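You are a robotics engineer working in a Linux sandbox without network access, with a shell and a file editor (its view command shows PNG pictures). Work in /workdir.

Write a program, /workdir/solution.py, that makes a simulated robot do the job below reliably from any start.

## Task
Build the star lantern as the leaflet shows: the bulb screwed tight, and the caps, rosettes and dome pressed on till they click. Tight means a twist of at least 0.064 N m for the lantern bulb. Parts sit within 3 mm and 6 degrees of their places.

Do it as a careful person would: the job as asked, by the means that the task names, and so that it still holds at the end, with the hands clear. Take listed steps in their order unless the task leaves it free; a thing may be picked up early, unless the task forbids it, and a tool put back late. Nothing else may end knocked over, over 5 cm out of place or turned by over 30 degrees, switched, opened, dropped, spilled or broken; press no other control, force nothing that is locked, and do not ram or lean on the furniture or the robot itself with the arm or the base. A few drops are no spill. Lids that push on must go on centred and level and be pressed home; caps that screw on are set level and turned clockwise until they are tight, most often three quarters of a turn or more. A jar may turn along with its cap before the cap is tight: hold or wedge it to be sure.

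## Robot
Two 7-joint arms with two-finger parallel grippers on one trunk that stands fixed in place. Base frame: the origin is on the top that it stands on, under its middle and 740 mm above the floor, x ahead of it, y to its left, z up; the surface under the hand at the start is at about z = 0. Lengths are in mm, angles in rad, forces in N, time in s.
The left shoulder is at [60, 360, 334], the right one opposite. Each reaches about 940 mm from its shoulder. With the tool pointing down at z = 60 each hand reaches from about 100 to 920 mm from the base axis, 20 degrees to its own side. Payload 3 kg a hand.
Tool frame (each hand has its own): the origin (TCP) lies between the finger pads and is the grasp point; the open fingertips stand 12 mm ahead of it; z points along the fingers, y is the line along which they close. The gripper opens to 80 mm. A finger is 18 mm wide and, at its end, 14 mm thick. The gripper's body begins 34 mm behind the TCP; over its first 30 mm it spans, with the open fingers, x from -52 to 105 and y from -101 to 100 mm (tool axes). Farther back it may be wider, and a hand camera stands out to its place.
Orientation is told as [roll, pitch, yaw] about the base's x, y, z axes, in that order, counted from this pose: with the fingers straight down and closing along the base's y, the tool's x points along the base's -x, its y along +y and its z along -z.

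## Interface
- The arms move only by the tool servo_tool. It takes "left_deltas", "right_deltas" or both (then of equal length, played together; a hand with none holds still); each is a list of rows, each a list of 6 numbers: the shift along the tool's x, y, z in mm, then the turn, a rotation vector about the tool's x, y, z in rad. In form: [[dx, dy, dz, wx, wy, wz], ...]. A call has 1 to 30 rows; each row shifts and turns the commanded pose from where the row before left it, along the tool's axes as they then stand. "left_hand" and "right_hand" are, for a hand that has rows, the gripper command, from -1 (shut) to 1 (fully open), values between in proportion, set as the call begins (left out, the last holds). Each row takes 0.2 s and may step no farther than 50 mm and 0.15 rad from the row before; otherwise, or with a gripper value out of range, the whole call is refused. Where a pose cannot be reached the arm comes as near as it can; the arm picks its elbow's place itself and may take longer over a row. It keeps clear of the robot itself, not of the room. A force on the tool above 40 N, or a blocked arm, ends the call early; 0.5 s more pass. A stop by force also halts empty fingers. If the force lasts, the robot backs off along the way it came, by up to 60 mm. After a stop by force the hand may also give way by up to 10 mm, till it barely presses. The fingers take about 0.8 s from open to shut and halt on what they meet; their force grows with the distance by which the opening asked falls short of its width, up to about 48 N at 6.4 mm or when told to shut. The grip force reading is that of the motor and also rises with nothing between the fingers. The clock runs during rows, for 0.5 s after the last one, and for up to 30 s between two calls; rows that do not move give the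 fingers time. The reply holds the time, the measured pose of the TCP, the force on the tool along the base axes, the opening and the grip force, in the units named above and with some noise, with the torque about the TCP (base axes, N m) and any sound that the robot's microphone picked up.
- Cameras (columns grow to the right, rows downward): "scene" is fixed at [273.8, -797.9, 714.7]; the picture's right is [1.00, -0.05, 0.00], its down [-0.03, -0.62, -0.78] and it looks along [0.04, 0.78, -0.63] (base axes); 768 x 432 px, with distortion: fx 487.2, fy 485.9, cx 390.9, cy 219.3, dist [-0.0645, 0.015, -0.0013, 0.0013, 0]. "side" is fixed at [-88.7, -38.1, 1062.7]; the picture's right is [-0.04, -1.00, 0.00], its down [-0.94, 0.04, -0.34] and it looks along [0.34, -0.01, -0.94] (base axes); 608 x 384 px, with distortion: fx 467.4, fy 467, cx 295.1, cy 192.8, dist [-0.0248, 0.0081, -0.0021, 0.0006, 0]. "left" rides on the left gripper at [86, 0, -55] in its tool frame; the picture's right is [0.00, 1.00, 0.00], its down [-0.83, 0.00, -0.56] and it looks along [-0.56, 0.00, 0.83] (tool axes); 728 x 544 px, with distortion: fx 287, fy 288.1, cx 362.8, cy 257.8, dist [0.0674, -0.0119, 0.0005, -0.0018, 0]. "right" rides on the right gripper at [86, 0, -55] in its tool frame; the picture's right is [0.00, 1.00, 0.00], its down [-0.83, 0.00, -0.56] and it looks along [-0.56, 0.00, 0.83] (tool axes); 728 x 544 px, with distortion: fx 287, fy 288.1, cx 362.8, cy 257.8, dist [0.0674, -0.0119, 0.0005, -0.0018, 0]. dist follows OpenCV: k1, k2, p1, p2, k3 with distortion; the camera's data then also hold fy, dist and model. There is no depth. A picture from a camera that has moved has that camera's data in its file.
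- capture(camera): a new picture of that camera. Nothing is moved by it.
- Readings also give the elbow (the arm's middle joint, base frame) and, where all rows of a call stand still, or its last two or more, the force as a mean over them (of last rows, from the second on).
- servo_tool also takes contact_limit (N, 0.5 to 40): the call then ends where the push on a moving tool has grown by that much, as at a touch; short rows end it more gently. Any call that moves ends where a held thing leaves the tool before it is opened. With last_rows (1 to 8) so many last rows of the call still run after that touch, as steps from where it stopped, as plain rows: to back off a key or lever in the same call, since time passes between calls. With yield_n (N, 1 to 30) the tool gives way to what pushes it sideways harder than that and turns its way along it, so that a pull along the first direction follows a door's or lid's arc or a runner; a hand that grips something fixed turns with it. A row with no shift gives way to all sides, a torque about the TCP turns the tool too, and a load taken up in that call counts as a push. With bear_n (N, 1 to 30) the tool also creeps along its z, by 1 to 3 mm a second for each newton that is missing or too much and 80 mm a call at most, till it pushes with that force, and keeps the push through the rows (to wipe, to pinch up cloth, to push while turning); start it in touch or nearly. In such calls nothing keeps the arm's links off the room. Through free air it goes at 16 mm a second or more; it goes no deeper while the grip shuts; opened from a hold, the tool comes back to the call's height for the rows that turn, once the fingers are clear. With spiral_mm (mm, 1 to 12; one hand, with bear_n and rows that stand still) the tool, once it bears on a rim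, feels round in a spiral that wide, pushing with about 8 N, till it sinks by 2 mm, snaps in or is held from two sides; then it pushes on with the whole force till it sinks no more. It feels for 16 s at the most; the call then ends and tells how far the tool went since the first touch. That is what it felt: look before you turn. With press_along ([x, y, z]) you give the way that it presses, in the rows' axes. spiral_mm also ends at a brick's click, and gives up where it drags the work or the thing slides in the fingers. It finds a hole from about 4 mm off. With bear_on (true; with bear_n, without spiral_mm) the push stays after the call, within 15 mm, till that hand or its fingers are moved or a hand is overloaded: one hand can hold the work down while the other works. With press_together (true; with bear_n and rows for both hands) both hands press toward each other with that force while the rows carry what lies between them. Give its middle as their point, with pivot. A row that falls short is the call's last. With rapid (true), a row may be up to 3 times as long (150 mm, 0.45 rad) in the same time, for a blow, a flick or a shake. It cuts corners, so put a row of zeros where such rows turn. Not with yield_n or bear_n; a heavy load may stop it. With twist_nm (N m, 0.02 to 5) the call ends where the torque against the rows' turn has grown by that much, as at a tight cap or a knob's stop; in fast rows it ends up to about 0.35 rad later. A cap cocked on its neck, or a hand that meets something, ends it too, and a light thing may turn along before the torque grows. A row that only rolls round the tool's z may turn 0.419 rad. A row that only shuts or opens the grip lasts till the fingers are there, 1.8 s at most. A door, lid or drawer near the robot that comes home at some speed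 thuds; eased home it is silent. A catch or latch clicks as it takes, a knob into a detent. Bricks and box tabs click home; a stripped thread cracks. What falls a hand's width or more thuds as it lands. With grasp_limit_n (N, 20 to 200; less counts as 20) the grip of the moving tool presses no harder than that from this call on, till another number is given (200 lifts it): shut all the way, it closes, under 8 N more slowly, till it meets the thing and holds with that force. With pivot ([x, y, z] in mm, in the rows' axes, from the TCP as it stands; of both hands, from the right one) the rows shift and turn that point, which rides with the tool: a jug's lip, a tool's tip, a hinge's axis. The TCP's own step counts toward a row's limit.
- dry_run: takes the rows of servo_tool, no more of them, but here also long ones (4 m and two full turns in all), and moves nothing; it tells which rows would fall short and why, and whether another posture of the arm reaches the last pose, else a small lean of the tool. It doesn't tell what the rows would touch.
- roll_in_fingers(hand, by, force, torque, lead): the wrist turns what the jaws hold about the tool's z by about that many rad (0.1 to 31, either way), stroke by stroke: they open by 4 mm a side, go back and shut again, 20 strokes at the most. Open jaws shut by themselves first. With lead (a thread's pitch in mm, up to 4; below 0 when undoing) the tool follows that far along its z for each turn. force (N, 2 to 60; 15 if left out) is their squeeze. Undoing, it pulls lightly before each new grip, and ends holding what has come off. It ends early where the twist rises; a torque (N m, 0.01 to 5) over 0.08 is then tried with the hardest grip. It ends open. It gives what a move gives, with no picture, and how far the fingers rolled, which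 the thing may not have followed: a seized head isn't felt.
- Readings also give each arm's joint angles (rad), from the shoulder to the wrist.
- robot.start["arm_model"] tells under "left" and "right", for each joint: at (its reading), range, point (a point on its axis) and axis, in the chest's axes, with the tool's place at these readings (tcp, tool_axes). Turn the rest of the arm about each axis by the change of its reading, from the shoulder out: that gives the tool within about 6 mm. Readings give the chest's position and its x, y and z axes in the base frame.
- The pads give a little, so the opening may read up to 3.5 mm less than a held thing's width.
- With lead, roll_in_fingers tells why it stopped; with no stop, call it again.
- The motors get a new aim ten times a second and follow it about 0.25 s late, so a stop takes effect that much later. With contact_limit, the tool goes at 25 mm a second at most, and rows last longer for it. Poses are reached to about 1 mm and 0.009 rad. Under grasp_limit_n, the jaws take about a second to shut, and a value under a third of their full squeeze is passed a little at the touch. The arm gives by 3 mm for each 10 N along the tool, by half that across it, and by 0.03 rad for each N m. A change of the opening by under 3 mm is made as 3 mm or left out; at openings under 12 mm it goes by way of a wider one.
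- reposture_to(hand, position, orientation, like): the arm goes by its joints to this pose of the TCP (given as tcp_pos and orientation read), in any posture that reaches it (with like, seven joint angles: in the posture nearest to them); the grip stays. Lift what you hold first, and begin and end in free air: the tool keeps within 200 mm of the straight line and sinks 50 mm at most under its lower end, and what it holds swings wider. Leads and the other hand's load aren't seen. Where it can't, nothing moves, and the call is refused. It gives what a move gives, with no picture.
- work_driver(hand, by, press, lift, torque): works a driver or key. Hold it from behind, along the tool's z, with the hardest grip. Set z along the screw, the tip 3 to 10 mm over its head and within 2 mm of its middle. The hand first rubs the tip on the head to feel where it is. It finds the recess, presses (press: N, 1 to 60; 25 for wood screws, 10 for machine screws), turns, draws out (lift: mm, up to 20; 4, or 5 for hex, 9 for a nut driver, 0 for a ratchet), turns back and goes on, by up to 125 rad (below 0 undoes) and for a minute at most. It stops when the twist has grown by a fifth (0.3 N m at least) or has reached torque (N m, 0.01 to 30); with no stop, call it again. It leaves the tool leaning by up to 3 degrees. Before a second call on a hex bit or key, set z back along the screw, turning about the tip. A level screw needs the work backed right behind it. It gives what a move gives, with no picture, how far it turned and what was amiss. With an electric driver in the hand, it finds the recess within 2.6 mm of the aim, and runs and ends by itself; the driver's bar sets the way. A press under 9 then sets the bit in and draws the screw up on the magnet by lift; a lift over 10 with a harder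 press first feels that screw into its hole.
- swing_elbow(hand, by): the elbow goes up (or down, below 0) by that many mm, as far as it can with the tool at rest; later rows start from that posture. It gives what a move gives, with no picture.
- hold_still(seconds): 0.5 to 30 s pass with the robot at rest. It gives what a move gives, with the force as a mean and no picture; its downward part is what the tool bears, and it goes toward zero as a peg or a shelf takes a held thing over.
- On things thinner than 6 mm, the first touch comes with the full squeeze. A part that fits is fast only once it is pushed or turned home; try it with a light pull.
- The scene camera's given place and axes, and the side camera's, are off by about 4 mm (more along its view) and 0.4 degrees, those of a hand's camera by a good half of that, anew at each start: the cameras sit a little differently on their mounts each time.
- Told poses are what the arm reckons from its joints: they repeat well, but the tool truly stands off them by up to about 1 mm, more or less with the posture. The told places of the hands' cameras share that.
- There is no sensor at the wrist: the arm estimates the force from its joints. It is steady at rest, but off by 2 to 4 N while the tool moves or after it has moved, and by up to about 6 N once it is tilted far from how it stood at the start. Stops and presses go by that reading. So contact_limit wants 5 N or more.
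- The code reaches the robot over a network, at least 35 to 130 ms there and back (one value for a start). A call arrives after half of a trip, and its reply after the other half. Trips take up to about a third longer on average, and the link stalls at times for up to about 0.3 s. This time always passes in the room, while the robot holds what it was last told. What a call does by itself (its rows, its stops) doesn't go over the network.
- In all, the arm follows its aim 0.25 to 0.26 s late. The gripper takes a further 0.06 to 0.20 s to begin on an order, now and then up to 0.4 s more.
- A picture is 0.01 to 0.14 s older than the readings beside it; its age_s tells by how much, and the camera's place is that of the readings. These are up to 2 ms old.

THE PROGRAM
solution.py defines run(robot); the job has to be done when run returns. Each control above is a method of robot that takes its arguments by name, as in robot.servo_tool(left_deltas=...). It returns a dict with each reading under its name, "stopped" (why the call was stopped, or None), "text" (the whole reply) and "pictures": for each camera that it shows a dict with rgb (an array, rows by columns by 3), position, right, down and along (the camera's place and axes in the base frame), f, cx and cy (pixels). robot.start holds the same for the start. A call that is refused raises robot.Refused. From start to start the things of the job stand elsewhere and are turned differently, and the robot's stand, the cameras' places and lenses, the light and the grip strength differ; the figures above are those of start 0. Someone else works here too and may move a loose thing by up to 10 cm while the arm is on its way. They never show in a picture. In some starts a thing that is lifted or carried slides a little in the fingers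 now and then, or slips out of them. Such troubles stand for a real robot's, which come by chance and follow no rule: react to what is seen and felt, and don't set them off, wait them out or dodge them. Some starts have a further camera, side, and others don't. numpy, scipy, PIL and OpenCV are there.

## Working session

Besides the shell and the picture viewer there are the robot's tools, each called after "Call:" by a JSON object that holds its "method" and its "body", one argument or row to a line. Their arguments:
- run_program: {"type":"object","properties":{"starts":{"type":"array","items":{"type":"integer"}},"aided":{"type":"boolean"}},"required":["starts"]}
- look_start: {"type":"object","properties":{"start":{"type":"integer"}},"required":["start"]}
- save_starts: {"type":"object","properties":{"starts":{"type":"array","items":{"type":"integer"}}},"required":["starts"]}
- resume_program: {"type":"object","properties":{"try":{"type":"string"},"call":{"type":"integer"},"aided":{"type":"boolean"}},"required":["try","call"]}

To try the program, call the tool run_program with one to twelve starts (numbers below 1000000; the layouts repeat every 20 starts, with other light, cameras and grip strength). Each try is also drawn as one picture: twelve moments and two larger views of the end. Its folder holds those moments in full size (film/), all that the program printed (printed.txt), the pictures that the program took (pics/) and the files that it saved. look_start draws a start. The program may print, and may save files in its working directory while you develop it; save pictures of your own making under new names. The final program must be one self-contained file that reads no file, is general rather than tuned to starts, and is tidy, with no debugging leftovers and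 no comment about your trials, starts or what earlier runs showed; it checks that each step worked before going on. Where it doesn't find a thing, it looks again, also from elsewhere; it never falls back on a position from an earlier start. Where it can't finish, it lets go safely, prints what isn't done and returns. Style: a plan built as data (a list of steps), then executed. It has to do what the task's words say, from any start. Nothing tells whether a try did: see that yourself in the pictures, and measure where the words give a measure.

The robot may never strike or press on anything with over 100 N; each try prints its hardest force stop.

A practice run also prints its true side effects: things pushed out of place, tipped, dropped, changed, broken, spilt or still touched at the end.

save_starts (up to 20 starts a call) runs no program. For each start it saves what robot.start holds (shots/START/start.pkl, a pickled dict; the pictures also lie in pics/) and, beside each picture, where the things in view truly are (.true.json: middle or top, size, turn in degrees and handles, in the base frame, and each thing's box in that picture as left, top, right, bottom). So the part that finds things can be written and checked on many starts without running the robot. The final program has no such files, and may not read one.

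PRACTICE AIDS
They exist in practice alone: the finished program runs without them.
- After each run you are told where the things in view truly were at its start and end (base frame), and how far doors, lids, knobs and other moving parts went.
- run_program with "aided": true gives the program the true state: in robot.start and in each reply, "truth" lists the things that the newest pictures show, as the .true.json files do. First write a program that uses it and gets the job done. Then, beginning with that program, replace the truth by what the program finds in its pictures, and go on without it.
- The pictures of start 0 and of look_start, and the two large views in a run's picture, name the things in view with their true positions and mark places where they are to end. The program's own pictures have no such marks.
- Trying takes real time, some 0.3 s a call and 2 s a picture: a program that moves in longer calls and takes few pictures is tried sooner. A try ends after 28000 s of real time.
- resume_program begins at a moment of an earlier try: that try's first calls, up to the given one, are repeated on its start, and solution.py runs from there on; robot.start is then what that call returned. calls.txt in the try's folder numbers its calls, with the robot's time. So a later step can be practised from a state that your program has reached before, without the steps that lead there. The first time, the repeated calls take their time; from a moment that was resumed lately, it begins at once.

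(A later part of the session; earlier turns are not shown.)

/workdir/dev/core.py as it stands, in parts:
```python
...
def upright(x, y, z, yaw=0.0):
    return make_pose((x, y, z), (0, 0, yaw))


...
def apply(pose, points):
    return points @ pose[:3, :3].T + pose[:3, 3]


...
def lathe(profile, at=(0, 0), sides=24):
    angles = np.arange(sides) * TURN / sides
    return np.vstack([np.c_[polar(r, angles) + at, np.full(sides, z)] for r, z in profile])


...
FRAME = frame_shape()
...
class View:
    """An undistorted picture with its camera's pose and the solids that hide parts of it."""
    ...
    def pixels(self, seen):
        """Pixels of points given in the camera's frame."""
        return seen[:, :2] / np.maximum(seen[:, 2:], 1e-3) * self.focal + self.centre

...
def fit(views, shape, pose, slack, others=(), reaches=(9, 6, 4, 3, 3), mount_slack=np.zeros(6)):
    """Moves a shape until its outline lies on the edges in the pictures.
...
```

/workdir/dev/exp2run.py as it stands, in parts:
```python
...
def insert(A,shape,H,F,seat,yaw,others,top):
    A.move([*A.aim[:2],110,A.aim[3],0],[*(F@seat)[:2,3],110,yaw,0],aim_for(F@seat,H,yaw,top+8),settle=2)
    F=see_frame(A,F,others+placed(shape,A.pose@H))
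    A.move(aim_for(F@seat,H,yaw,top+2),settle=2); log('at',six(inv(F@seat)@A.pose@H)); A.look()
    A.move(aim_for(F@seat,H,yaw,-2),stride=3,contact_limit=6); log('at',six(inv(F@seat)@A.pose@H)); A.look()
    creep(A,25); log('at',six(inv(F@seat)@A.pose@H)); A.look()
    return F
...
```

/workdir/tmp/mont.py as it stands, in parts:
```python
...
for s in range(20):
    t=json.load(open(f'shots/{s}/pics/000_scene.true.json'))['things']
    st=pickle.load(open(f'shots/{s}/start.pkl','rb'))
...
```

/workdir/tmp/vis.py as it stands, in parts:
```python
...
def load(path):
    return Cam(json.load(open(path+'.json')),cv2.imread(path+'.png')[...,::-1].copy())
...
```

View /workdir/tmp/a.png

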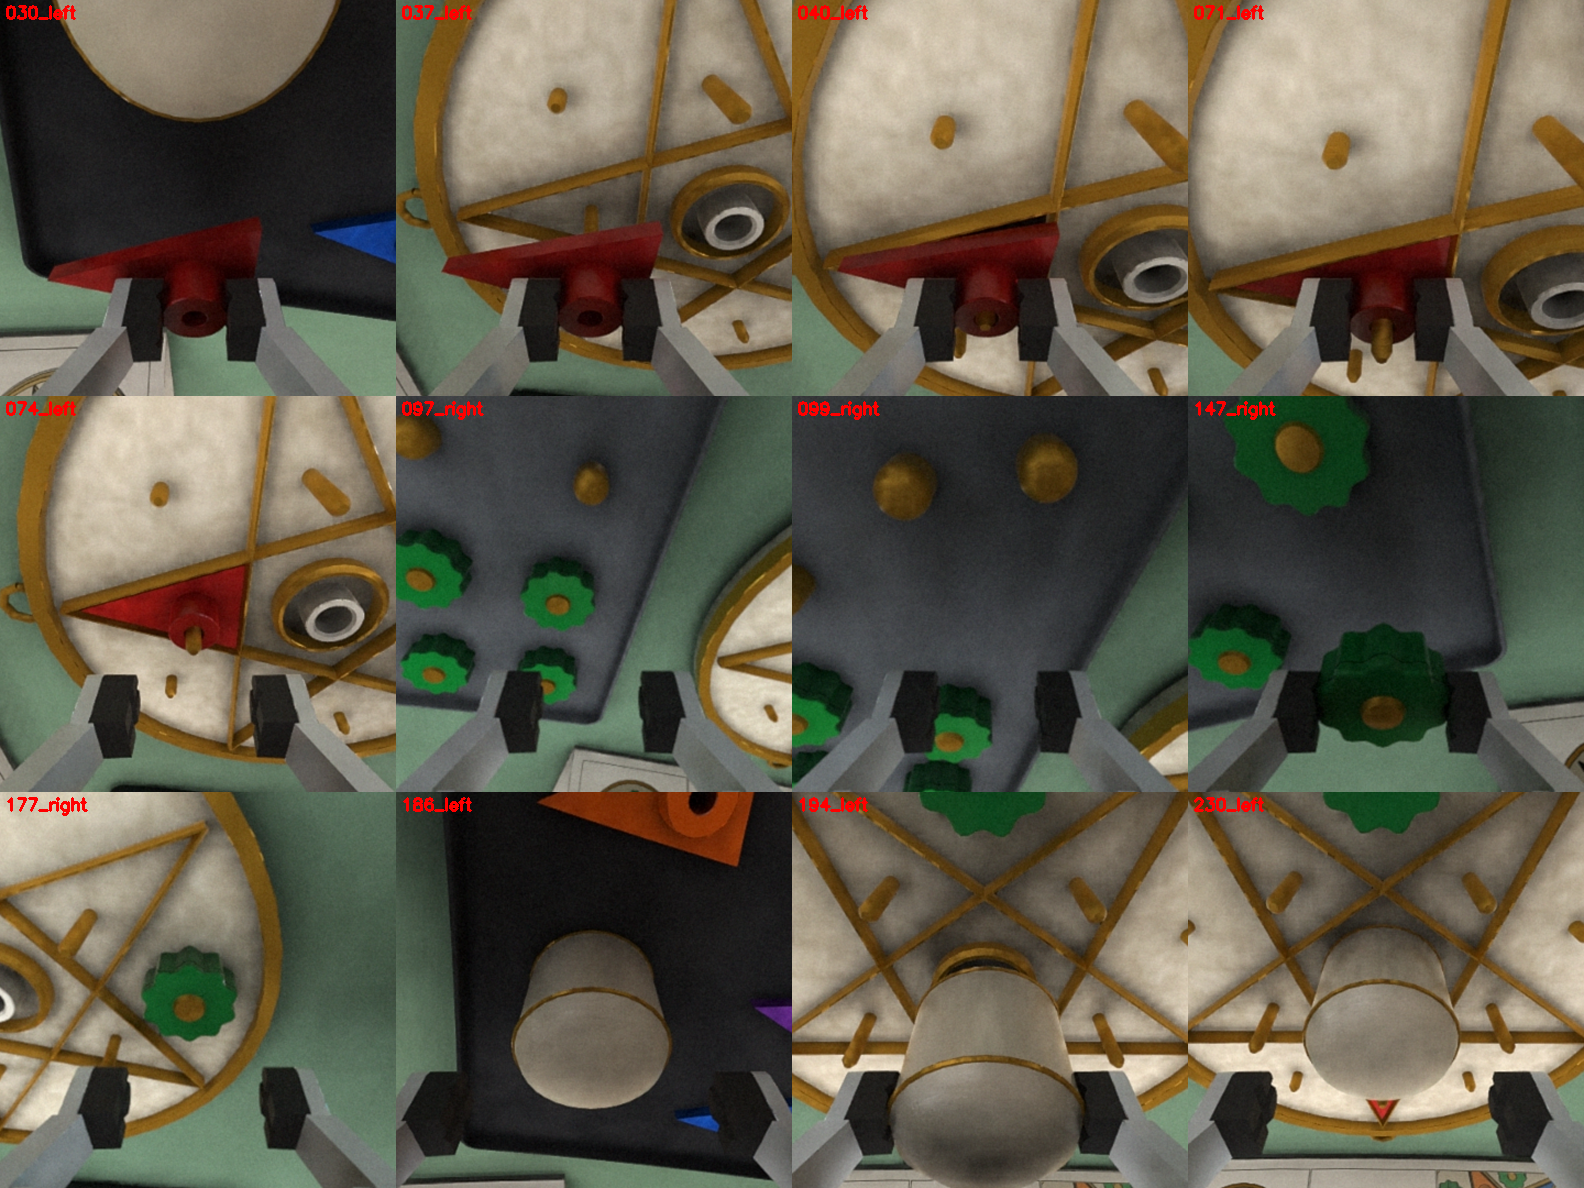

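```bash
cd /workdir && cat > dev/off.py <<'E'
import json,sys,os
import numpy as np,cv2
from PIL import Image
def pic(path):
    j=json.load(open(path+'.json')); j['rgb']=np.array(Image.open(path+'.png').convert('RGB')); return j
E
cat runs/008_start1/pics/040_left.json; python3 - <<'E'
import cv2,numpy as np
P='runs/008_start1/pics/'
ims=[]
for n in ['040_left','071_left','074_left','037_left']:
    im=cv2.imread(P+n+'.png')[255:435,200:460].astype(np.float32); im=(255*(im/200).clip(0,1)**.7).astype(np.uint8)
    im=cv2.resize(im,None,fx=3,fy=3,interpolation=cv2.INTER_CUBIC); cv2.putText(im,n,(5,18),0,.55,(0,0,255),2); ims.append(im)
cv2.imwrite('tmp/a.png',np.vstack([np.hstack(ims[i:i+2]) for i in (0,2)]))
E
```

```text
{"position": [381.8, -122.4, 97.4], "right": [-0.9996, -0.0273, -0.0023], "down": [-0.0238, 0.8253, 0.5642], "along": [-0.0135, 0.564, -0.8256], "f": 287.0, "cx": 362.8, "cy": 257.8, "fy": 288.1, "dist": [0.0674, -0.0119, 0.0005, -0.0018, 0], "model": "radial", "age_s": 0.114}
```

View /workdir/tmp/a.png

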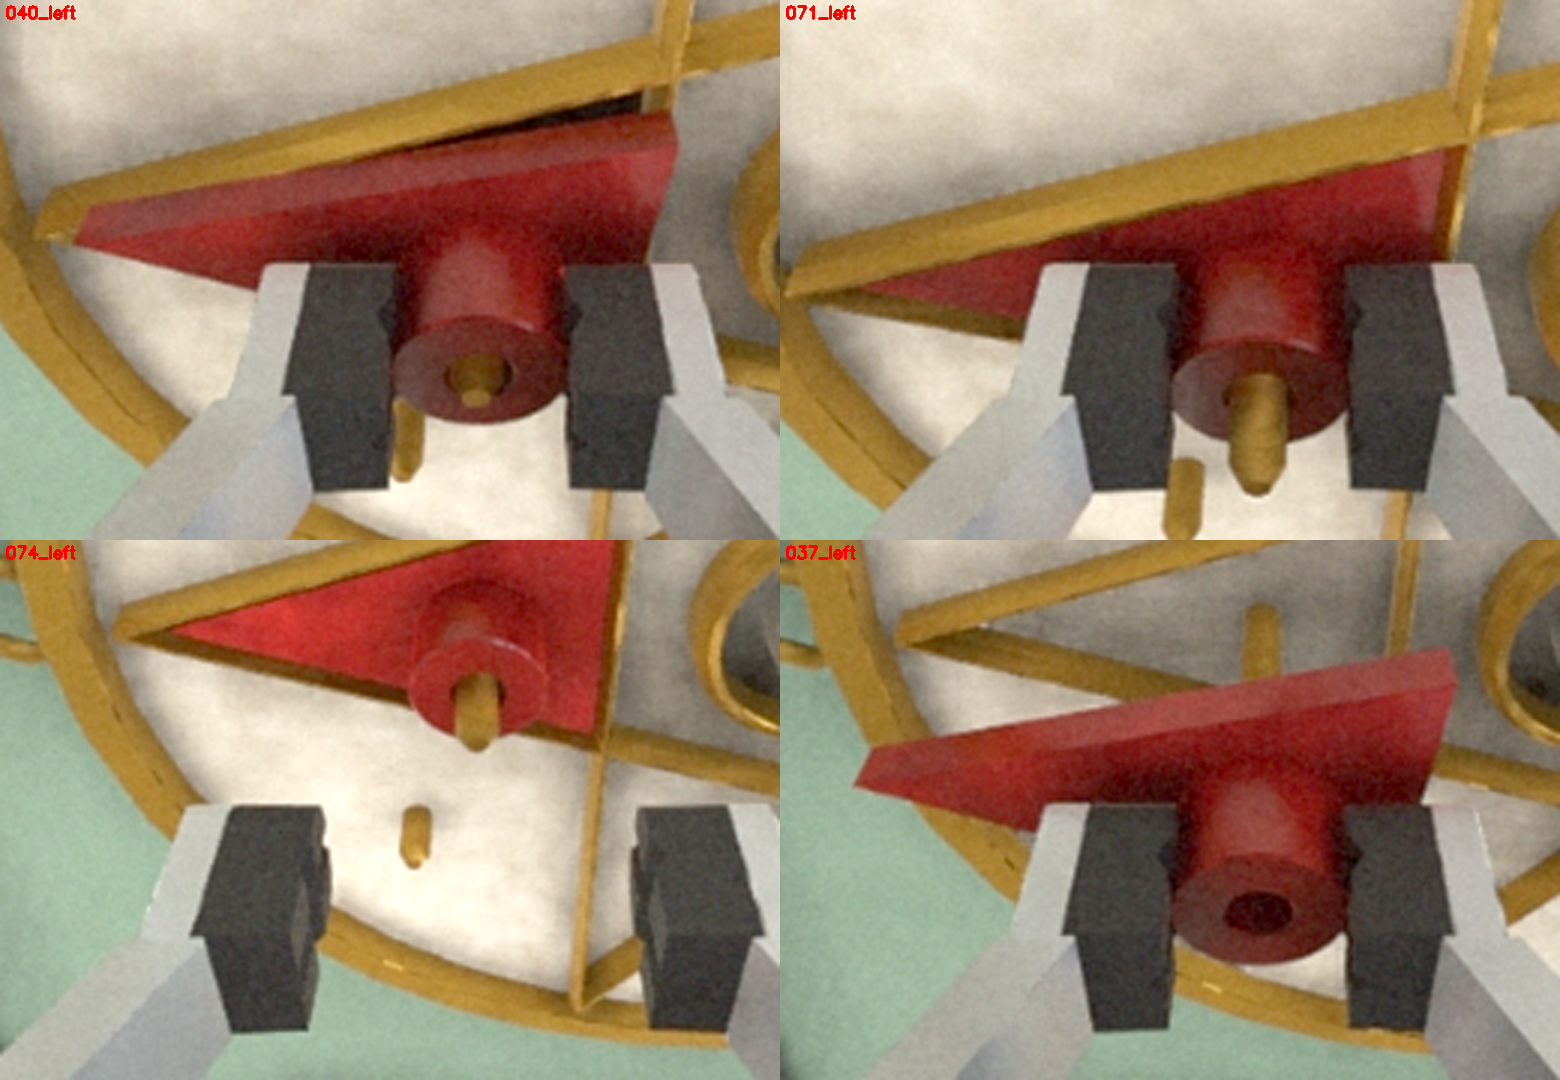

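```bash
cd /workdir && cat shots/0/pics/000_side.true.json | head -c 700; echo; cat > tmp/hue.py <<'E'
import json,glob,numpy as np,cv2
from collections import defaultdict
S=defaultdict(list)
for f in sorted(glob.glob('shots/*/pics/000_*.true.json')):
    T=json.load(open(f)); im=cv2.imread(f.replace('.true.json','.png'))
    hsv=cv2.cvtColor(cv2.GaussianBlur(im,(0,0),.7).astype(np.float32)/255,cv2.COLOR_BGR2HSV)
    for t in (T if isinstance(T,list) else T['things']):
        l,tp,r,b=t['box']; 
        if l<2 or tp<2 or r>im.shape[1]-2 or b>im.shape[0]-2: continue
        p=hsv[tp:b,l:r].reshape(-1,3)
        if len(p)<60: continue
        c=p[:,1]*p[:,2]; n=t['name']
        q=p[c>=np.quantile(c,.85)] if 'frame' not in n else p[(p[:,1]>.5)&(p[:,0]>15)&(p[:,0]<70)]
        if len(q)<5: continue
        h=(q[:,0]+30)%360-30
        if np.median(q[:,1])>.45: S[n].append([np.median(h),np.median(q[:,1]),np.median(q[:,2])])
np.set_printoptions(precision=2,suppress=True)
for n,v in S.items():
    v=np.array(v); print(n,len(v)); [print('   ',k,np.quantile(v[:,i],[0,.03,.1,.5,.9,.97,1])) for i,k in enumerate('HSV')]
E
python3 tmp/hue.py
```

```text
{"time_s": 0.0, "things": [{"name": "lantern frame", "centre": [285.0, 33.0, 22.0], "size": [252.0, 269.0, 43.0], "yaw": -80.0, "tilt": 0, "foot_top_z": [0.0, 43.0], "box": [205, 146, 311, 251]}, {"name": "red star point", "centre": [368.0, 286.0, 14.0], "size": [68.0, 46.0, 20.0], "yaw": -76.0, "tilt": 0, "foot_top_z": [4.0, 24.0], "box": [139, 163, 168, 180]}, {"name": "yellow star point", "centre": [186.0, 384.0, 14.0], "size": [68.0, 46.0, 20.0], "yaw": -94.0, "tilt": 0, "foot_top_z": [4.0, 24.0], "box": [91, 231, 122, 251]}, {"name": "blue star point", "centre": [359.0, 391.0, 14.0], "size": [68.0, 46.0, 20.0], "yaw": -81.0, "tilt":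 0, "foot_top_z": [4.0, 24.0], "box": [97, 167, 126, 18Traceback (most recent call last):
  File "/workdir/tmp/hue.py", line 8, in <module>
    l,tp,r,b=t['box'];
             ~^^^^^^^
KeyError: 'box'
```

```bash
cd /workdir && sed -i "s/        l,tp,r,b=t\['box'\]; /        if 'box' not in t: continue\n        l,tp,r,b=t['box']/" tmp/hue.py && python3 tmp/hue.py; python3 - <<'E'
import json
T=json.load(open('/workdir/shots/0/pics/000_side.true.json'))
for t in T['things'][5:]: print(t)
E
```

```text
lantern frame 40
    H [30.3  36.44 37.14 39.5  42.49 45.15 50.98]
    S [0.56 0.57 0.59 0.64 0.68 0.7  0.72]
    V [0.29 0.31 0.33 0.42 0.49 0.51 0.54]
red star point 39
    H [-0.48  0.72  1.18  1.54  2.17  2.36  2.88]
    S [0.72 0.75 0.76 0.81 0.85 0.85 0.86]
    V [0.42 0.44 0.46 0.58 0.66 0.75 0.87]
yellow star point 34
    H [34.9  40.19 41.5  43.05 45.13 46.56 51.33]
    S [0.73 0.75 0.79 0.84 0.88 0.88 0.89]
    V [0.53 0.57 0.62 0.7  0.82 0.98 0.98]
blue star point 37
    H [218.98 219.28 219.95 220.8  221.99 223.01 223.22]
    S [0.68 0.71 0.74 0.81 0.86 0.86 0.88]
    V [0.41 0.44 0.47 0.55 0.67 0.78 0.78]
orange star point 37
    H [17.45 18.12 19.71 20.91 21.7  22.59 23.45]
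    S [0.75 0.76 0.8  0.87 0.91 0.92 0.92]
    V [0.55 0.56 0.58 0.71 0.8  0.91 0.93]
purple star point 34
    H [262.36 264.88 267.56 271.19 274.43 275.65 275.81]
    S [0.53 0.53 0.6  0.65 0.69 0.7  0.7 ]
    V [0.35 0.36 0.39 0.47 0.6  0.66 0.67]
brass cap 162
    H [31.64 36.27 37.67 39.37 41.57 42.57 43.3 ]
    S [0.64 0.67 0.69 0.75 0.77 0.8  0.83]
    V [0.31 0.33 0.36 0.48 0.58 0.63 0.73]
green rosette 236
    H [ 94.78 116.89 129.74 136.88 138.69 139.72 145.39]
    S [0.45 0.5  0.58 0.8  0.85 0.86 0.88]
    V [0.33 0.36 0.38 0.5  0.59 0.63 0.65]
{'name': 'purple star point', 'centre': [272.0, 390.0, 14.0], 'size': [68.0, 46.0, 20.0], 'yaw': -91.0, 'tilt': 0, 'foot_top_z': [4.0, 24.0], 'box': [92, 198, 123, 216]}
{'name': 'brass cap', 'centre': [235.0, -185.0, 13.0], 'size': [16.0, 16.0, 17.0], 'yaw': -90.0, 'tilt': 0, 'foot_top_z': [4.0, 21.0], 'box': [346, 209, 354, 216]}
{'name': 'brass cap', 'centre': [185.0, -220.0, 13.0], 'size': [16.0, 16.0, 17.0], 'yaw': -90.0, 'tilt': 0, 'foot_top_z': [4.0, 21.0], 'box': [363, 228, 371, 236]}
{'name': 'brass cap', 'centre': [232.0, -260.0, 13.0], 'size': [16.0, 16.0, 17.0], 'yaw': -90.0, 'tilt': 0, 'foot_top_z': [4.0, 21.0], 'box': [378, 209, 386, 216]}
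{'name': 'brass cap', 'centre': [185.0, -300.0, 13.0], 'size': [16.0, 16.0, 17.0], 'yaw': -90.0, 'tilt': 0, 'foot_top_z': [4.0, 21.0], 'box': [397, 227, 405, 235]}
{'name': 'brass cap', 'centre': [235.0, -335.0, 13.0], 'size': [16.0, 16.0, 17.0], 'yaw': -90.0, 'tilt': 0, 'foot_top_z': [4.0, 21.0], 'box': [409, 206, 417, 214]}
{'name': 'green rosette', 'centre': [370.0, -188.0, 14.0], 'size': [41.0, 41.0, 20.0], 'yaw': -90.0, 'tilt': 0, 'foot_top_z': [4.0, 24.0], 'box': [339, 151, 356, 168]}
{'name': 'green rosette', 'centre': [372.0, -258.0, 14.0], 'size': [41.0, 41.0, 20.0], 'yaw': -73.0, 'tilt': 0, 'foot_top_z': [4.0, 24.0], 'box': [367, 149, 384, 167]}
{'name': 'green rosette', 'centre': [300.0, -190.0, 14.0], 'size': [41.0, 41.0, 20.0], 'yaw': -56.0, 'tilt': 0, 'foot_top_z': [4.0, 24.0], 'box': [341, 178, 359, 195]}
{'name': 'green rosette', 'centre': [298.0, -260.0, 14.0], 'size': [41.0, 41.0, 20.0], 'yaw': -39.0, 'tilt': 0, 'foot_top_z': [4.0, 24.0], 'box': [371, 177, 389, 195]}
{'name': 'green rosette', 'centre': [300.0, -330.0, 14.0], 'size': [41.0, 41.0, 20.0], 'yaw': -22.0, 'tilt': 0, 'foot_top_z': [4.0, 24.0], 'box': [399, 175, 418, 193]}
```

```bash
cd /workdir && cat > tmp/g1.py <<'E'
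import sys; sys.path.insert(0,'dev')
from core import *; from off import pic
P='runs/008_start1/pics/'
def circ(v,im,c,r,z,k,col=(255,0,255)):
    p=v.pixels(apply(inv(v.pose),lathe([(r,z)],c,60)))
    for q in p: cv2.circle(im,tuple(int(a) for a in np.round(((q+.5)*k-.5)*16)),20,col,-1,cv2.LINE_AA,4)
V=[View(pic(P+n),np.eye(4)) for n in('007_left','010_left','012_left','015_left')]
r=fit(V,FRAME,upright(322,-37,0,.02),(5,5,2,.003,.003,.1),reaches=(9,9,6,4,3,3),mount_slack=(3,3,3,.005,.005,.005)); M=r.mount; F=r.pose
print(F[:3,3],r.share)
out=[]
for n,c,z0 in(('184_left',(316.8,242.5),5.2),('186_left',(316.8,242.5),5.2),('230_left',(321.5,-37.8),15.4)):
    v=View(pic(P+n),M); k=3; im=cv2.resize(v.rgb[...,::-1].astype(np.uint8),None,fx=k,fy=k,interpolation=cv2.INTER_CUBIC)
    circ(v,im,c,27.6,z0,k); circ(v,im,c,27.8,z0+47,k,(255,255,0)); circ(v,im,c,10,z0+54,k,(0,255,0))
    p=v.pixels(apply(inv(v.pose),np.array([[*c,z0+30]])))[0]*k; p=p.astype(int)
    out.append(im[p[1]-300:p[1]+300,p[0]-260:p[0]+260])
o2=[]
for v in (V[0],V[1],View(pic(P+'074_left'),M)):
    k=8; im=cv2.resize(v.rgb[...,::-1].astype(np.uint8),None,fx=k,fy=k,interpolation=cv2.INTER_CUBIC)
    c=apply(F,np.array([[134,0,0]]))[0]; circ(v,im,c[:2],9,c[2]+8,k)
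    p=v.pixels(apply(inv(v.pose),(c+[0,0,8])[None]))[0]*k; p=p.astype(int)
    out2=im[p[1]-200:p[1]+200,p[0]-260:p[0]+260]; o2.append(out2)
cv2.imwrite('tmp/a.png',np.vstack([np.hstack(out),np.hstack(o2)]))
E
python3 tmp/g1.py
```

```text
[321.8841497  -36.92521349   1.13127254] 0.9153412006157003
```

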